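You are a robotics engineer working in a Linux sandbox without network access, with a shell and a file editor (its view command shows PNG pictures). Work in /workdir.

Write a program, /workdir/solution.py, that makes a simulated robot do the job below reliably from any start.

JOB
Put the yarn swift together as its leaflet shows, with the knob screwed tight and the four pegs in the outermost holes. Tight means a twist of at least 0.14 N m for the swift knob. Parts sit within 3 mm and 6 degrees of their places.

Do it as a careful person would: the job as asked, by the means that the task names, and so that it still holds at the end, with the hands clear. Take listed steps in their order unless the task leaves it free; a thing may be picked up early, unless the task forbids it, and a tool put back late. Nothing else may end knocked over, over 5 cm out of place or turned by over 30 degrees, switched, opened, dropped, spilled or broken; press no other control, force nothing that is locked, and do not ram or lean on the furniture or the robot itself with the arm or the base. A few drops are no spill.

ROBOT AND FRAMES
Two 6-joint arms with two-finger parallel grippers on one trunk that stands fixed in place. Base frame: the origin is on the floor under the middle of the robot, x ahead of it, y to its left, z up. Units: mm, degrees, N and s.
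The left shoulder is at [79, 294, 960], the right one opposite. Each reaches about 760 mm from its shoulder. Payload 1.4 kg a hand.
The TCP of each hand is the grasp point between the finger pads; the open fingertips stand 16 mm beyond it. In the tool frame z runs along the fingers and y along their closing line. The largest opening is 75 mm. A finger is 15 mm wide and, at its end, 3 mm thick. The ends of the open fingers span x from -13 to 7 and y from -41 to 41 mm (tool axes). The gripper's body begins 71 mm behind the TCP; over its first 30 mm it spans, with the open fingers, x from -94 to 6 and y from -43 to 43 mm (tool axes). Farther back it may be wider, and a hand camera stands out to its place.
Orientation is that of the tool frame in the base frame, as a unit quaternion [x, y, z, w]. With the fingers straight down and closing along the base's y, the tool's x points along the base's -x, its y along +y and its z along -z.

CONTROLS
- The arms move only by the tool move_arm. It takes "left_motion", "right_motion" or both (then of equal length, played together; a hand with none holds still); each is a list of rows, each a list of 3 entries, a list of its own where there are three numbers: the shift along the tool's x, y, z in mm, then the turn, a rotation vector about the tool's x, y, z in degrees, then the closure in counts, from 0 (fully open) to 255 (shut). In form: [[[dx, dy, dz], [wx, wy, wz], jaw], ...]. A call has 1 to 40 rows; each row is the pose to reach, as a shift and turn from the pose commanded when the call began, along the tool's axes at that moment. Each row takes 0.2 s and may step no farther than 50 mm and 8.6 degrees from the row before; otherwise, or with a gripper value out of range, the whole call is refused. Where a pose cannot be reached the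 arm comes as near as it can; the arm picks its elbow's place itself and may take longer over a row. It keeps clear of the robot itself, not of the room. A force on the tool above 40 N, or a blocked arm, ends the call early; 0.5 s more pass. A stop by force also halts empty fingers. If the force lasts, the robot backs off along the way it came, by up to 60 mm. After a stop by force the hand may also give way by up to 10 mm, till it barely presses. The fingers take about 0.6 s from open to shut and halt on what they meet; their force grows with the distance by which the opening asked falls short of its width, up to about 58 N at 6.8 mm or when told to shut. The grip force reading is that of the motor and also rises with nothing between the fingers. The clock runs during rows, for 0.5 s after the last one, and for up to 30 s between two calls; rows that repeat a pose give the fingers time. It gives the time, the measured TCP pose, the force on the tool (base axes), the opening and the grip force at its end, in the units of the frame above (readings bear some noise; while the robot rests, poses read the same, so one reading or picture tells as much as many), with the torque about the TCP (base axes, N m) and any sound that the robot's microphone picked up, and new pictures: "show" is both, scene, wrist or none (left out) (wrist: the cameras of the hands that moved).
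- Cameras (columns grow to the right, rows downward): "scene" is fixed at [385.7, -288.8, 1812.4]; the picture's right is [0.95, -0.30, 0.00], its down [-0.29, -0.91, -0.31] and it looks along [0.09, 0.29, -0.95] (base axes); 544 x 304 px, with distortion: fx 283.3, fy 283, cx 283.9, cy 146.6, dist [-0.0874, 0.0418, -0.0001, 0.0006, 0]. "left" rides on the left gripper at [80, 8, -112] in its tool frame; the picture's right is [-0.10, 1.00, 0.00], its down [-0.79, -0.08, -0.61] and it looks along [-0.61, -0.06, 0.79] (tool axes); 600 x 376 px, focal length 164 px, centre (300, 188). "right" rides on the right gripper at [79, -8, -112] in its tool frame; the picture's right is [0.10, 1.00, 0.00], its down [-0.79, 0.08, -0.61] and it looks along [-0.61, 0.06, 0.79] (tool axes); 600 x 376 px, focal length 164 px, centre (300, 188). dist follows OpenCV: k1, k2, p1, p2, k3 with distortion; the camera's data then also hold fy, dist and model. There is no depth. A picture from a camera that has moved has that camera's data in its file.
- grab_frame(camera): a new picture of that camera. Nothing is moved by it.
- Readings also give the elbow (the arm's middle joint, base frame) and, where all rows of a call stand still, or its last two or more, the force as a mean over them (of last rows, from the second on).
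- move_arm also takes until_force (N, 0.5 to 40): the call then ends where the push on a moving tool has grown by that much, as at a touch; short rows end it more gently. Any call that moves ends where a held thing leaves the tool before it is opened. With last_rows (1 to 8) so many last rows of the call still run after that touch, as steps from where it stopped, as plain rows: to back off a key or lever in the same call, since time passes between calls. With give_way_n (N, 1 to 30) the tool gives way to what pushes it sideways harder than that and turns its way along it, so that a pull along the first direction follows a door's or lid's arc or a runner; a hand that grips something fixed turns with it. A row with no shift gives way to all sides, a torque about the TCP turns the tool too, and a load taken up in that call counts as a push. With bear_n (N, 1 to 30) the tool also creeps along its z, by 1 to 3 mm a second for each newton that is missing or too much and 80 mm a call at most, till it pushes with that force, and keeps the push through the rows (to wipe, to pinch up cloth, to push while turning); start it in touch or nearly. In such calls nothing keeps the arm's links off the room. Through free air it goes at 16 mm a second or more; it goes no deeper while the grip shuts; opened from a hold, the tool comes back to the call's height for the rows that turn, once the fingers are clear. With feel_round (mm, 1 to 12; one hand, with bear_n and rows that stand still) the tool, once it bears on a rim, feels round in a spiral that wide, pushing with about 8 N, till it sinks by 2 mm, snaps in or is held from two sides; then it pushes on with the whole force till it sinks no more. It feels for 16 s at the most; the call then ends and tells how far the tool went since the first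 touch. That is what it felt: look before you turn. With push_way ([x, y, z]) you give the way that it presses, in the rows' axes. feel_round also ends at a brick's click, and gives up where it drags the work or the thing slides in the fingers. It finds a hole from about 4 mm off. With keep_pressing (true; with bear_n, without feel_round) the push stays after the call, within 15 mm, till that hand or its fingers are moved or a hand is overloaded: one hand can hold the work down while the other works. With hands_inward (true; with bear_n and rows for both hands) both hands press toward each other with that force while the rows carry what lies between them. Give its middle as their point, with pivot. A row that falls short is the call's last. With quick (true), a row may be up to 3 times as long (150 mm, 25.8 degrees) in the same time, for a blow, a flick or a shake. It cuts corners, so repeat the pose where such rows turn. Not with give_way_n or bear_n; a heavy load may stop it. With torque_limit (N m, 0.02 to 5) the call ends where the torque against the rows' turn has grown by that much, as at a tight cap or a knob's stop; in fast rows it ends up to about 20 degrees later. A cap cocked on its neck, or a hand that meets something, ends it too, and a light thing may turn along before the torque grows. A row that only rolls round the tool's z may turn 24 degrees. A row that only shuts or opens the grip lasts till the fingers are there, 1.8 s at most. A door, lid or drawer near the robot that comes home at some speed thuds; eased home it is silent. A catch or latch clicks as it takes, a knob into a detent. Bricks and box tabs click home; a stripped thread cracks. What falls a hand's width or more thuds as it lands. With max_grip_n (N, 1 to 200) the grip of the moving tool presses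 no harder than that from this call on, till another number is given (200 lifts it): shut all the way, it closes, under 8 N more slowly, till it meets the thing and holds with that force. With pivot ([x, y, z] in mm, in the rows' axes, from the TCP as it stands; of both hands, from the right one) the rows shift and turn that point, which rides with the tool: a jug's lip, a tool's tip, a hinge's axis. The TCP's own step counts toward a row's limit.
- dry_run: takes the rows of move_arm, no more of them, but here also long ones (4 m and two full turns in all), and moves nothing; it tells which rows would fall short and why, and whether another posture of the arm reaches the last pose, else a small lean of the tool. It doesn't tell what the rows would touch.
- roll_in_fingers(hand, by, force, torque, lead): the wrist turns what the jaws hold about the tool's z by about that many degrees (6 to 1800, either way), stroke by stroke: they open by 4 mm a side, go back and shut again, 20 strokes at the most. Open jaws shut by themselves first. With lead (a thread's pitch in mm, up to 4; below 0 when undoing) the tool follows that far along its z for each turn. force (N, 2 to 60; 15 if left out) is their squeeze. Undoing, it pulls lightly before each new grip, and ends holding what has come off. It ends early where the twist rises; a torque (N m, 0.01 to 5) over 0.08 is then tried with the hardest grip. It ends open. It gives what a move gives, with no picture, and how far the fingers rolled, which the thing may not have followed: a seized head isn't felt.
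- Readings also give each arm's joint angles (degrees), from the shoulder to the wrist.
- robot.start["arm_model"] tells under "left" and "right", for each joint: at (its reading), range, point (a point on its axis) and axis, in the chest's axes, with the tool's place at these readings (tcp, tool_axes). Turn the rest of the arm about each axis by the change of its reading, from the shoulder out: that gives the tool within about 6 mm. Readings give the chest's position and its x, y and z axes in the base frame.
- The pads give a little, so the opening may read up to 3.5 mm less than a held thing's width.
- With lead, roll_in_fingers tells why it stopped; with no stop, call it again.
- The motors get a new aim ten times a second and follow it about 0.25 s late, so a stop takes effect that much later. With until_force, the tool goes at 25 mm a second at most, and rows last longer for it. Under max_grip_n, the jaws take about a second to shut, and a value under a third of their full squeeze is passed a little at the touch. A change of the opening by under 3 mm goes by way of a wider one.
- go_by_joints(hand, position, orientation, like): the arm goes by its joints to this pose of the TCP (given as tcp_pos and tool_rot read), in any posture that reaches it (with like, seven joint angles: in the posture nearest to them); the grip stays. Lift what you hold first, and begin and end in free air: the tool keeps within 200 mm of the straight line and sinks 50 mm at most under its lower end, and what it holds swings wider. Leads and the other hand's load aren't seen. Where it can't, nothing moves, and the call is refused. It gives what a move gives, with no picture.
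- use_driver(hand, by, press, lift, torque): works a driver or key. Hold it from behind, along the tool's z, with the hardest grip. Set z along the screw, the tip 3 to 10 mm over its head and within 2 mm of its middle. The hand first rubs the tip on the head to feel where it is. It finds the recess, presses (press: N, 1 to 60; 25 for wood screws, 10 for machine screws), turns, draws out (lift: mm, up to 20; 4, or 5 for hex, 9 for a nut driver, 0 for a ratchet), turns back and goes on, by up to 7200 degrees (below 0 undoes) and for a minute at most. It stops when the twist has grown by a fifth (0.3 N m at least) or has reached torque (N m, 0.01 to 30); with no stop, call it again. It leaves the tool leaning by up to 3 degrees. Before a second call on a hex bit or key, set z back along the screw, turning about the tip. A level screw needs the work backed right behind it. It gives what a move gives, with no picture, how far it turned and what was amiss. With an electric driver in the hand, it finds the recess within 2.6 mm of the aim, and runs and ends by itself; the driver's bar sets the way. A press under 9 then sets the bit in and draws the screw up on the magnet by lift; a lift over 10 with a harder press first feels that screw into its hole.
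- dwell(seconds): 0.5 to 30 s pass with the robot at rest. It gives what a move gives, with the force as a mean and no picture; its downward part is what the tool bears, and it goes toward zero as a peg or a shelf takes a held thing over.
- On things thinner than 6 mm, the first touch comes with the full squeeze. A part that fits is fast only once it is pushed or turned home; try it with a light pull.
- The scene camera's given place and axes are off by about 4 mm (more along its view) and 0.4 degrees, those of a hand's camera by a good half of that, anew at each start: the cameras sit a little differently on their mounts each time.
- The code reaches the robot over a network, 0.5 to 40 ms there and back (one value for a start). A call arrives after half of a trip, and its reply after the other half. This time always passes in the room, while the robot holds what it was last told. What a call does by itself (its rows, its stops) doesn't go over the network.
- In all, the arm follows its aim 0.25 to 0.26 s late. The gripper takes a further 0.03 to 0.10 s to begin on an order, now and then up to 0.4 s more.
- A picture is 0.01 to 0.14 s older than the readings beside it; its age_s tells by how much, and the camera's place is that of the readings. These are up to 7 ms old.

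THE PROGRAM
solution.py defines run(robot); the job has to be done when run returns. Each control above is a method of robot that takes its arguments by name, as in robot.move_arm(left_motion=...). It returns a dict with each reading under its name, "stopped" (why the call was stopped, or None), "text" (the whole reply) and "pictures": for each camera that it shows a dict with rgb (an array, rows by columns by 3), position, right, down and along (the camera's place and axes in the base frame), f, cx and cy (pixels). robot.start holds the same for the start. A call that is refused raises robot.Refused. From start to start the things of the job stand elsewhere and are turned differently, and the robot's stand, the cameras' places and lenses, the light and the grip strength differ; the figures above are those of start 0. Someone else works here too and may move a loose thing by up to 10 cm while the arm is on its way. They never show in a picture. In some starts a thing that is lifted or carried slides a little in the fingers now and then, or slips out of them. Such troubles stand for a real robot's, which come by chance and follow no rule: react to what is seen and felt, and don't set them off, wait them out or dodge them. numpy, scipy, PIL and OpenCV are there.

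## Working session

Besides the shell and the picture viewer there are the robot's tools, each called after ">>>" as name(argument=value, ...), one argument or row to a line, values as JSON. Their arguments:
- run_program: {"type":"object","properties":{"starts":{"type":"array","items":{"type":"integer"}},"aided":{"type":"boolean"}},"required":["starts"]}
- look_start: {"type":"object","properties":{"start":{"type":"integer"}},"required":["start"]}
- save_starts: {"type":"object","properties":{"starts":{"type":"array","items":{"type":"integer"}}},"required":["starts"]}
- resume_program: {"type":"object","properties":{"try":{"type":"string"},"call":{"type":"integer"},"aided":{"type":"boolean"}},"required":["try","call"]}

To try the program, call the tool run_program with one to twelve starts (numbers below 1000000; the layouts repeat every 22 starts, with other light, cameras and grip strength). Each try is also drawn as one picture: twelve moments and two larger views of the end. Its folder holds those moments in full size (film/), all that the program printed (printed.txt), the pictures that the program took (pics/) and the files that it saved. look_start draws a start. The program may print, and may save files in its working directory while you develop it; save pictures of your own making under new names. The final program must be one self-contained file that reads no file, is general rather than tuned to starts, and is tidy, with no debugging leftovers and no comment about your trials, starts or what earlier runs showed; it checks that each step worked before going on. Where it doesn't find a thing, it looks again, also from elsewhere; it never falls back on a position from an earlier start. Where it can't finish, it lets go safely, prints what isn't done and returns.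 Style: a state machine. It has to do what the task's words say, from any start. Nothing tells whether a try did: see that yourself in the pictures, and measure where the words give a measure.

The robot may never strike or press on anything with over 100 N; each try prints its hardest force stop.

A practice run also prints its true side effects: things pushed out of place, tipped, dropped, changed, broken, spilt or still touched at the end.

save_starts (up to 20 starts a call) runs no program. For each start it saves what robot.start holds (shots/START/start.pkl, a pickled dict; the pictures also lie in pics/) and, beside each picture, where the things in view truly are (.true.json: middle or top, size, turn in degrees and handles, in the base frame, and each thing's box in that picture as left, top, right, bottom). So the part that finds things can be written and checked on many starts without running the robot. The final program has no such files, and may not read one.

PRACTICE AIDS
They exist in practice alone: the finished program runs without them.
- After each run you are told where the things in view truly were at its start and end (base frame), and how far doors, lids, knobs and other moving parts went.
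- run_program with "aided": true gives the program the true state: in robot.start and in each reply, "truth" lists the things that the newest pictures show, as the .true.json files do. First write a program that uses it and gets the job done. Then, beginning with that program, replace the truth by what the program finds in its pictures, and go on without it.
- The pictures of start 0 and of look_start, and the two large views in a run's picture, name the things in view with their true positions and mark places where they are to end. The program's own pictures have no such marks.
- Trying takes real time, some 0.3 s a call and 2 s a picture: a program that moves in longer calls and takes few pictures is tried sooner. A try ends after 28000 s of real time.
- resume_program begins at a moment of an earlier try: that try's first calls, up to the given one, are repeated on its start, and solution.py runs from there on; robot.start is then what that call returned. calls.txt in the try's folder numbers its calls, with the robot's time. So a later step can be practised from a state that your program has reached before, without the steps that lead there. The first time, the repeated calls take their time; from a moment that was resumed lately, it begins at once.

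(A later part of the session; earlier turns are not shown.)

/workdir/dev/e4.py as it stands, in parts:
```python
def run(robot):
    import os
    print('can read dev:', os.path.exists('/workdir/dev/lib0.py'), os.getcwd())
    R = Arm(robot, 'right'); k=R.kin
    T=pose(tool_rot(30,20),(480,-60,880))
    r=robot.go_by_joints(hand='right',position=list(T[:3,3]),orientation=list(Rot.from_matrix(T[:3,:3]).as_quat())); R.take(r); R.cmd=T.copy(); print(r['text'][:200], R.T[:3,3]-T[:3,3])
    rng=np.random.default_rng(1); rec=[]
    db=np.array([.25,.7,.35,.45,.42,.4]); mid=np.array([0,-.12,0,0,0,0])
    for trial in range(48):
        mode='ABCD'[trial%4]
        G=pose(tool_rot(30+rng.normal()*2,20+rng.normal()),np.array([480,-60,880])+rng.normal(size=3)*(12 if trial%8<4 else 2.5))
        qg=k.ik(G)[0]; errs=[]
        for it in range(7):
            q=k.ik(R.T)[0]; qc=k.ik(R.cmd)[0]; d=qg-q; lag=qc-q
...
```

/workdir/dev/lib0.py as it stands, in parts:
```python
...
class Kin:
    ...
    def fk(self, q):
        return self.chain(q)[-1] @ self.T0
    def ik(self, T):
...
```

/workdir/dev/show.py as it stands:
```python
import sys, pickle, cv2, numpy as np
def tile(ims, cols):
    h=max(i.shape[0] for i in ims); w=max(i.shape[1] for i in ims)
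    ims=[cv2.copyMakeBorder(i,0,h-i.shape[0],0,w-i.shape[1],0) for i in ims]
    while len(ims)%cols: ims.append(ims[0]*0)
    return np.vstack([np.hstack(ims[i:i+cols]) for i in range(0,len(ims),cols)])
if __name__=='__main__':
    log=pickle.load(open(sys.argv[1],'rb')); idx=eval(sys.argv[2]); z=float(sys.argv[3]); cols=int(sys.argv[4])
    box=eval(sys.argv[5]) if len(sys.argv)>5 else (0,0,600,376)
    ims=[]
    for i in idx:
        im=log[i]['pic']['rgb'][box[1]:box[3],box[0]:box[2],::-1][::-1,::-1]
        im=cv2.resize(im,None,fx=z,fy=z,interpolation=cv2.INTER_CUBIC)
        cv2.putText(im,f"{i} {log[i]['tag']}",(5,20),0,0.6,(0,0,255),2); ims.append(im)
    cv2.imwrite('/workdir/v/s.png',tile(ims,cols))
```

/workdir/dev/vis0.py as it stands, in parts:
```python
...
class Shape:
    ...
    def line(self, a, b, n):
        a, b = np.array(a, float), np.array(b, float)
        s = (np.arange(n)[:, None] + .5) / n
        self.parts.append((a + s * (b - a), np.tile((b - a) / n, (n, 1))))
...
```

View /workdir/runs/009_start0/pics/000_scene.png

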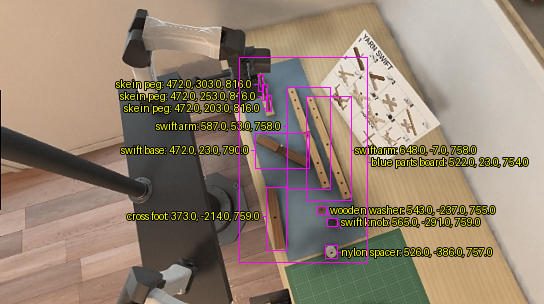

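View /workdir/v/leaf12.png

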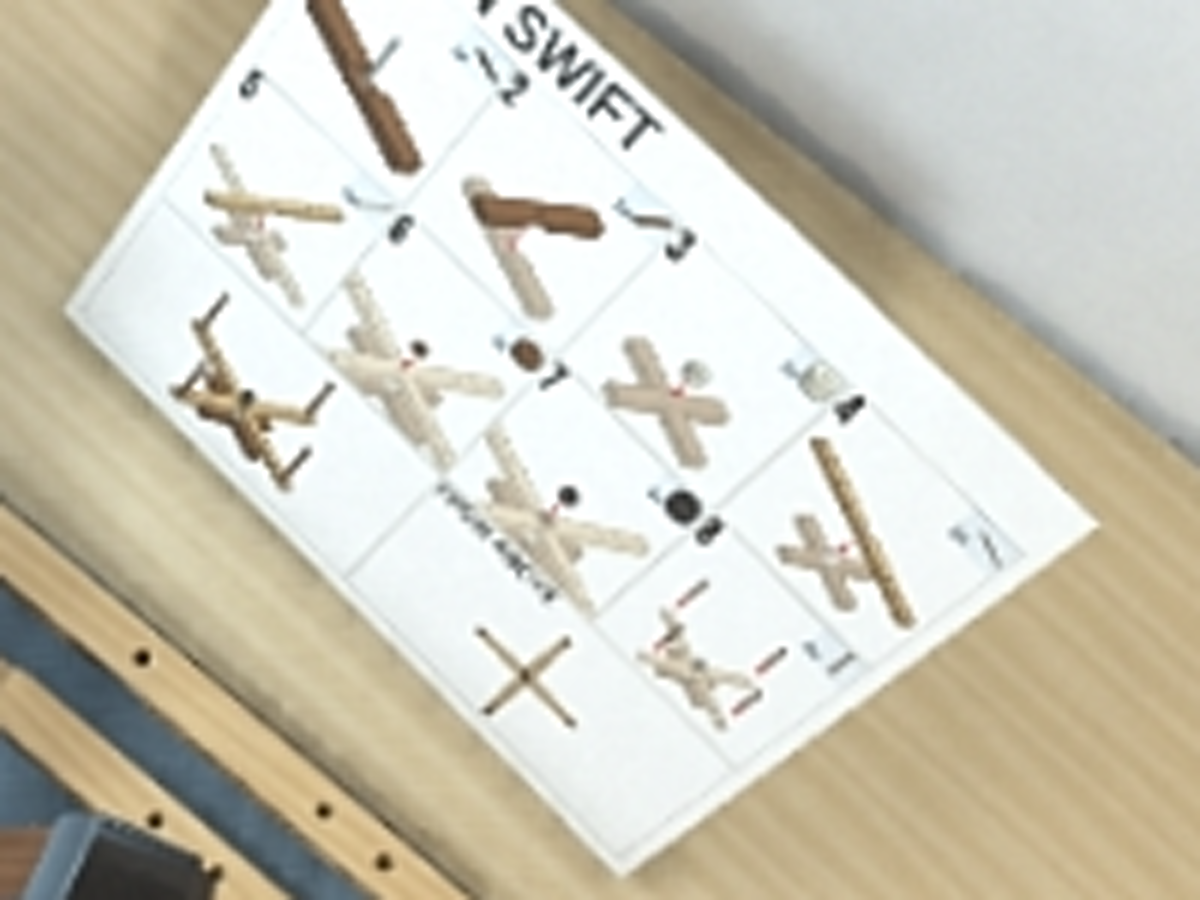

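View /workdir/v/ov0.png

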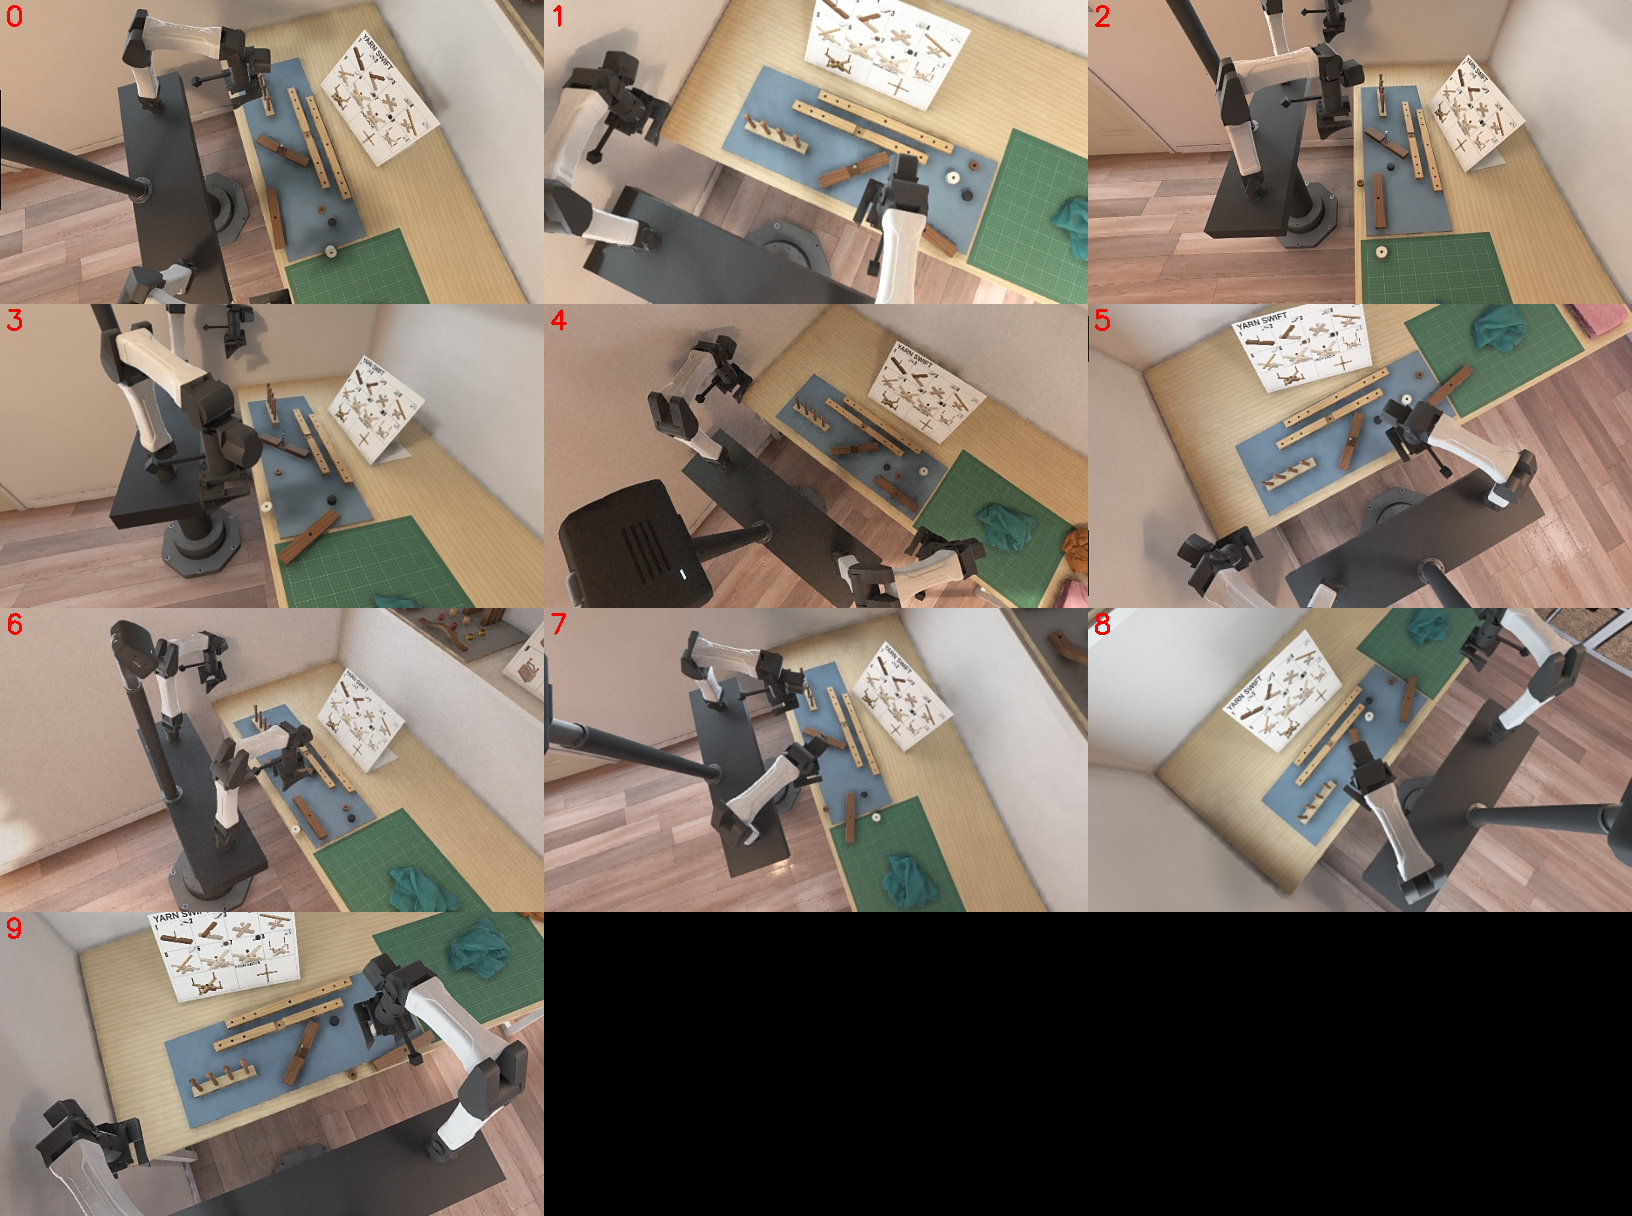

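```bash
cd /workdir && cat > dev/t10.py <<'EOF'
exec(open('/workdir/dev/vis0.py').read())
import json
from show import tile
np.set_printoptions(linewidth=220,suppress=True,precision=1)
for s in range(22):
    T={}
    for c in ('scene','left','right'):
        for t in json.load(open(f'/workdir/shots/{s}/pics/000_{c}.true.json'))['things']: T[t['name']]=t
    b=T.get('blue parts board')
    o=f"{s:2d} {b['centre'][:2]} "
    for n in ('cross foot','nylon spacer','wooden washer','swift knob'):
        t=T.get(n); o+=f"| {n.split()[-1][:4]} "+(f"{t['centre'][0]:.0f},{t['centre'][1]:.0f},{t['centre'][2]:.0f}"+(f" y{t['yaw']:.0f}" if 'foot' in n else '')+(f" T{t['tilt']:.0f}" if t['tilt'] else '') if t else '?')
    print(o)
l=pickle.load(open('runs/007_start0/log.pkl','rb'))
print([(i,x['side'],x['tag'],x['width']) for i,x in enumerate(l)])
st=pickle.load(open('runs/006_start0/start.pkl','rb')); k=Kin(st,'right'); print(k.pt,k.lim)
for x in pickle.load(open('runs/006_start0/log.pkl','rb'))[::5]:
    k=Kin(st,x['side']); print(x['side'],k.fk(x['q'])[:3,3]-x['T'][:3,3], k.ik(x['T'])[0]-x['q'], k.ik(x['T'])[1])
EOF
cd /workdir && PYTHONPATH=$PYTHONPATH:dev python3 dev/t10.py
```

```text
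 0 [522.0, 23.0] | foot 373,-214,759 y83| spac 526,-386,757 T26| wash 543,-237,755| knob 565,-291,759
 1 [522.0, -127.0] | foot 391,-382,759 y-104| spac 568,-408,760| wash 631,-457,755| knob 536,-468,759
 2 [572.0, -27.0] | foot 472,-297,759 y-90| spac 470,-486,751| wash 407,-216,746| knob 531,-154,759Traceback (most recent call last):
  File "/workdir/dev/t10.py", line 10, in <module>
    o=f"{s:2d} {b['centre'][:2]} "
                ~^^^^^^^^^^
TypeError: 'NoneType' object is not subscriptable
```

```bash
cd /workdir && python3 - <<'EOF'
import re
s=open('dev/t10.py').read()
s=s.replace("""    for c in ('scene','left','right'):
        for t in json.load(open(f'/workdir/shots/{s}/pics/000_{c}.true.json'))['things']: T[t['name']]=t""","""    import os
    for ss in (s,s+22):
      for c in ('scene','left','right'):
        if ss<40:
          for t in json.load(open(f'/workdir/shots/{ss}/pics/000_{c}.true.json'))['things']: T.setdefault(t['name'],t)""").replace("T.get('blue parts board')","T.get('swift base',dict(centre=[0,0]))")
open('dev/t10.py','w').write(s)
EOF
PYTHONPATH=$PYTHONPATH:dev python3 dev/t10.py
```

```text
 0 [472.0, 23.0] | foot 373,-214,759 y83| spac 526,-386,757 T26| wash 543,-237,755| knob 565,-291,759
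 1 [472.0, -127.0] | foot 391,-382,759 y-104| spac 568,-408,760| wash 631,-457,755| knob 536,-468,759
 2 [522.0, -27.0] | foot 472,-297,759 y-90| spac 470,-486,751| wash 407,-216,746| knob 531,-154,759
 3 [472.0, -127.0] | foot 458,-543,757 y-151 T6| spac 355,-417,755 T17| wash 421,-265,755| knob 565,-433,759
 4 [472.0, -77.0] | foot 422,-347,759 y-90| spac 582,-388,760| wash 495,-312,755| knob 496,-246,759
 5 [472.0, 23.0] | foot 482,-412,757 y104 T4| spac 513,-235,760| wash 575,-328,755| knob 497,-102,759
 6 [472.0, -27.0] | foot 422,-297,759 y-90| spac 342,-322,751| wash 579,-330,755| knob 570,-384,759
 7 [472.0, 23.0] | foot 462,-371,758 y69 T4| spac 574,-412,751| wash 367,-299,753 T43| knob 558,-296,759
 8 [472.0, 73.0] | foot 444,-266,759 y-66| spac 531,-93,760| wash 558,-292,755| knob 579,-153,759
 9 [472.0, -77.0] | foot 362,-384,757 y-83 T13| spac 459,-328,760| wash 350,-200,746| knob 535,-218,759
10 [472.0, -77.0] | foot 422,-347,759 y-90| spac 557,-306,760| wash 347,-174,746| knob 531,-415,759
11 [472.0, 73.0] | foot 448,-322,759 y-55 T1| spac 577,-289,760| wash 579,-187,755| knob 637,-243,759
12 [472.0, -77.0] | foot 422,-347,759 y-90| spac 486,-243,760| wash 368,-399,753 T44| knob 576,-432,759
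13 [0, 0] | foot 403,-267,759 y-95| spac 627,-279,760| wash 477,-353,755| knob 591,-344,759
14 [522.0, -27.0] | foot 532,-306,759 y13| spac 521,-225,760| wash 548,-417,755| knob 405,-198,750
15 [0, 0] | foot 483,-397,759 y95| spac 522,-179,760| wash 423,-149,755| knob 638,-415,759
16 [0, 0] | foot 422,-247,759 y-90| spac 585,-221,760| wash 525,-123,755| knob 623,-311,759
17 [472.0, -77.0] | foot 476,-322,759 y-111| spac 355,-234,755 T17| wash 715,-241,746| knob 577,-431,759
18 [0, 0] | foot 448,-185,759 y152| spac 474,-60,760| wash 478,-332,753 T47| knob 600,-174,759
19 [472.0, -77.0] | foot 510,-511,755 y161 T6| spac 487,-413,760| wash 598,-384,755| knob 416,-310,759
20 [472.0, -27.0] | foot 416,-418,758 y103 T4| spac 543,-437,757 T23| wash 627,-352,755| knob 374,-207,759
21 [472.0, 23.0] | foot 386,-209,759 y-92| spac 559,-256,760| wash 600,-344,755| knob 481,-388,755 T22
[(0, 'left', 'jaw0', 74.9), (1, 'left', 'jaw100', 46.0), (2, 'left', 'jaw150', 31.2), (3, 'left', 'jaw200', 16.0), (4, 'left', 'jaw255', 0.0), (5, 'left', 'other', 0.0), (6, 'right', 'jaw0', 74.9), (7, 'right', 'jaw100', 46.0), (8, 'right', 'jaw150', 31.2), (9, 'right', 'jaw200', 16.0), (10, 'right', 'jaw255', 0.0)]
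[[  60.  -300.   919.2]
 [  77.  -310.6  960.1]
 [  97.8 -323.5 1223. ]
 [ 311.5 -457.1 1233.2]
 [ 345.5 -478.4 1159.6]
 [ 312.1 -457.9 1123.9]] [[-148.  173.]
 [ -88.  118.]
 [   2.  175.]
 [ -88.   88.]
 [   2.  178.]
 [-118.  118.]]
left [ 0.8 -0.6  0.4] [-0.1 -0.1  0.2 -0.1 -0.  -0.1] 179.91577457052767
left [0.3 0.1 0.2] [ 0.  -0.   0.1 -0.1  0.  -0.1] 136.90967972190037
left [ 0.7 -0.3  0.6] [-0.  -0.1  0.3 -0.1 -0.   0. ] 142.3476026937559
left [ 0.5 -0.   0.4] [0.  0.  0.1 0.  0.  0. ] 129.24870405622852
left [ 0.2  0.2 -0.1] [ 0. -0.  0. -0. -0. -0.] 128.48462207365924
right [ 0.3 -0.3  0.4] [ 0.   0.1 -0.1  0.1 -0.1 -0.1] 63.54552463232966
right [0.  0.4 0.3] [-0.  -0.   0.1 -0.1  0.  -0.1] 64.87665641544555
right [-0.1  0.1  0.5] [-0.   0.   0.1 -0.1 -0.   0. ] 116.79076940125634
right [0.1 0.2 0.2] [-0.  -0.1  0.1 -0.1  0.  -0. ] 155.5774988249745
```

```bash
cd /workdir && python3 - <<'EOF'
import pickle,cv2,numpy as np,sys
sys.path.insert(0,'dev')
from show import tile
l=pickle.load(open('runs/007_start0/log.pkl','rb'))
ims=[]
for i in (6,8,10,0):
    im=cv2.resize(l[i]['pic']['rgb'][120:,100:500,::-1],None,fx=2,fy=2,interpolation=cv2.INTER_CUBIC)
    for x in range(100,500,50): cv2.putText(im,str(x),((x-100)*2,12),0,.4,(0,0,255)); cv2.line(im,((x-100)*2,0),((x-100)*2,8),(0,0,255))
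    for y in range(150,376,50): cv2.putText(im,str(y),(0,(y-120)*2),0,.4,(0,0,255))
    ims.append(im)
cv2.imwrite('v/s.png',tile(ims,2))
cv2.imwrite('v/s1.png',cv2.resize(l[5]['pic']['rgb'][::-1,::-1,::-1],None,fx=2,fy=2,interpolation=cv2.INTER_CUBIC))
EOF
```

```text
(no output)
```

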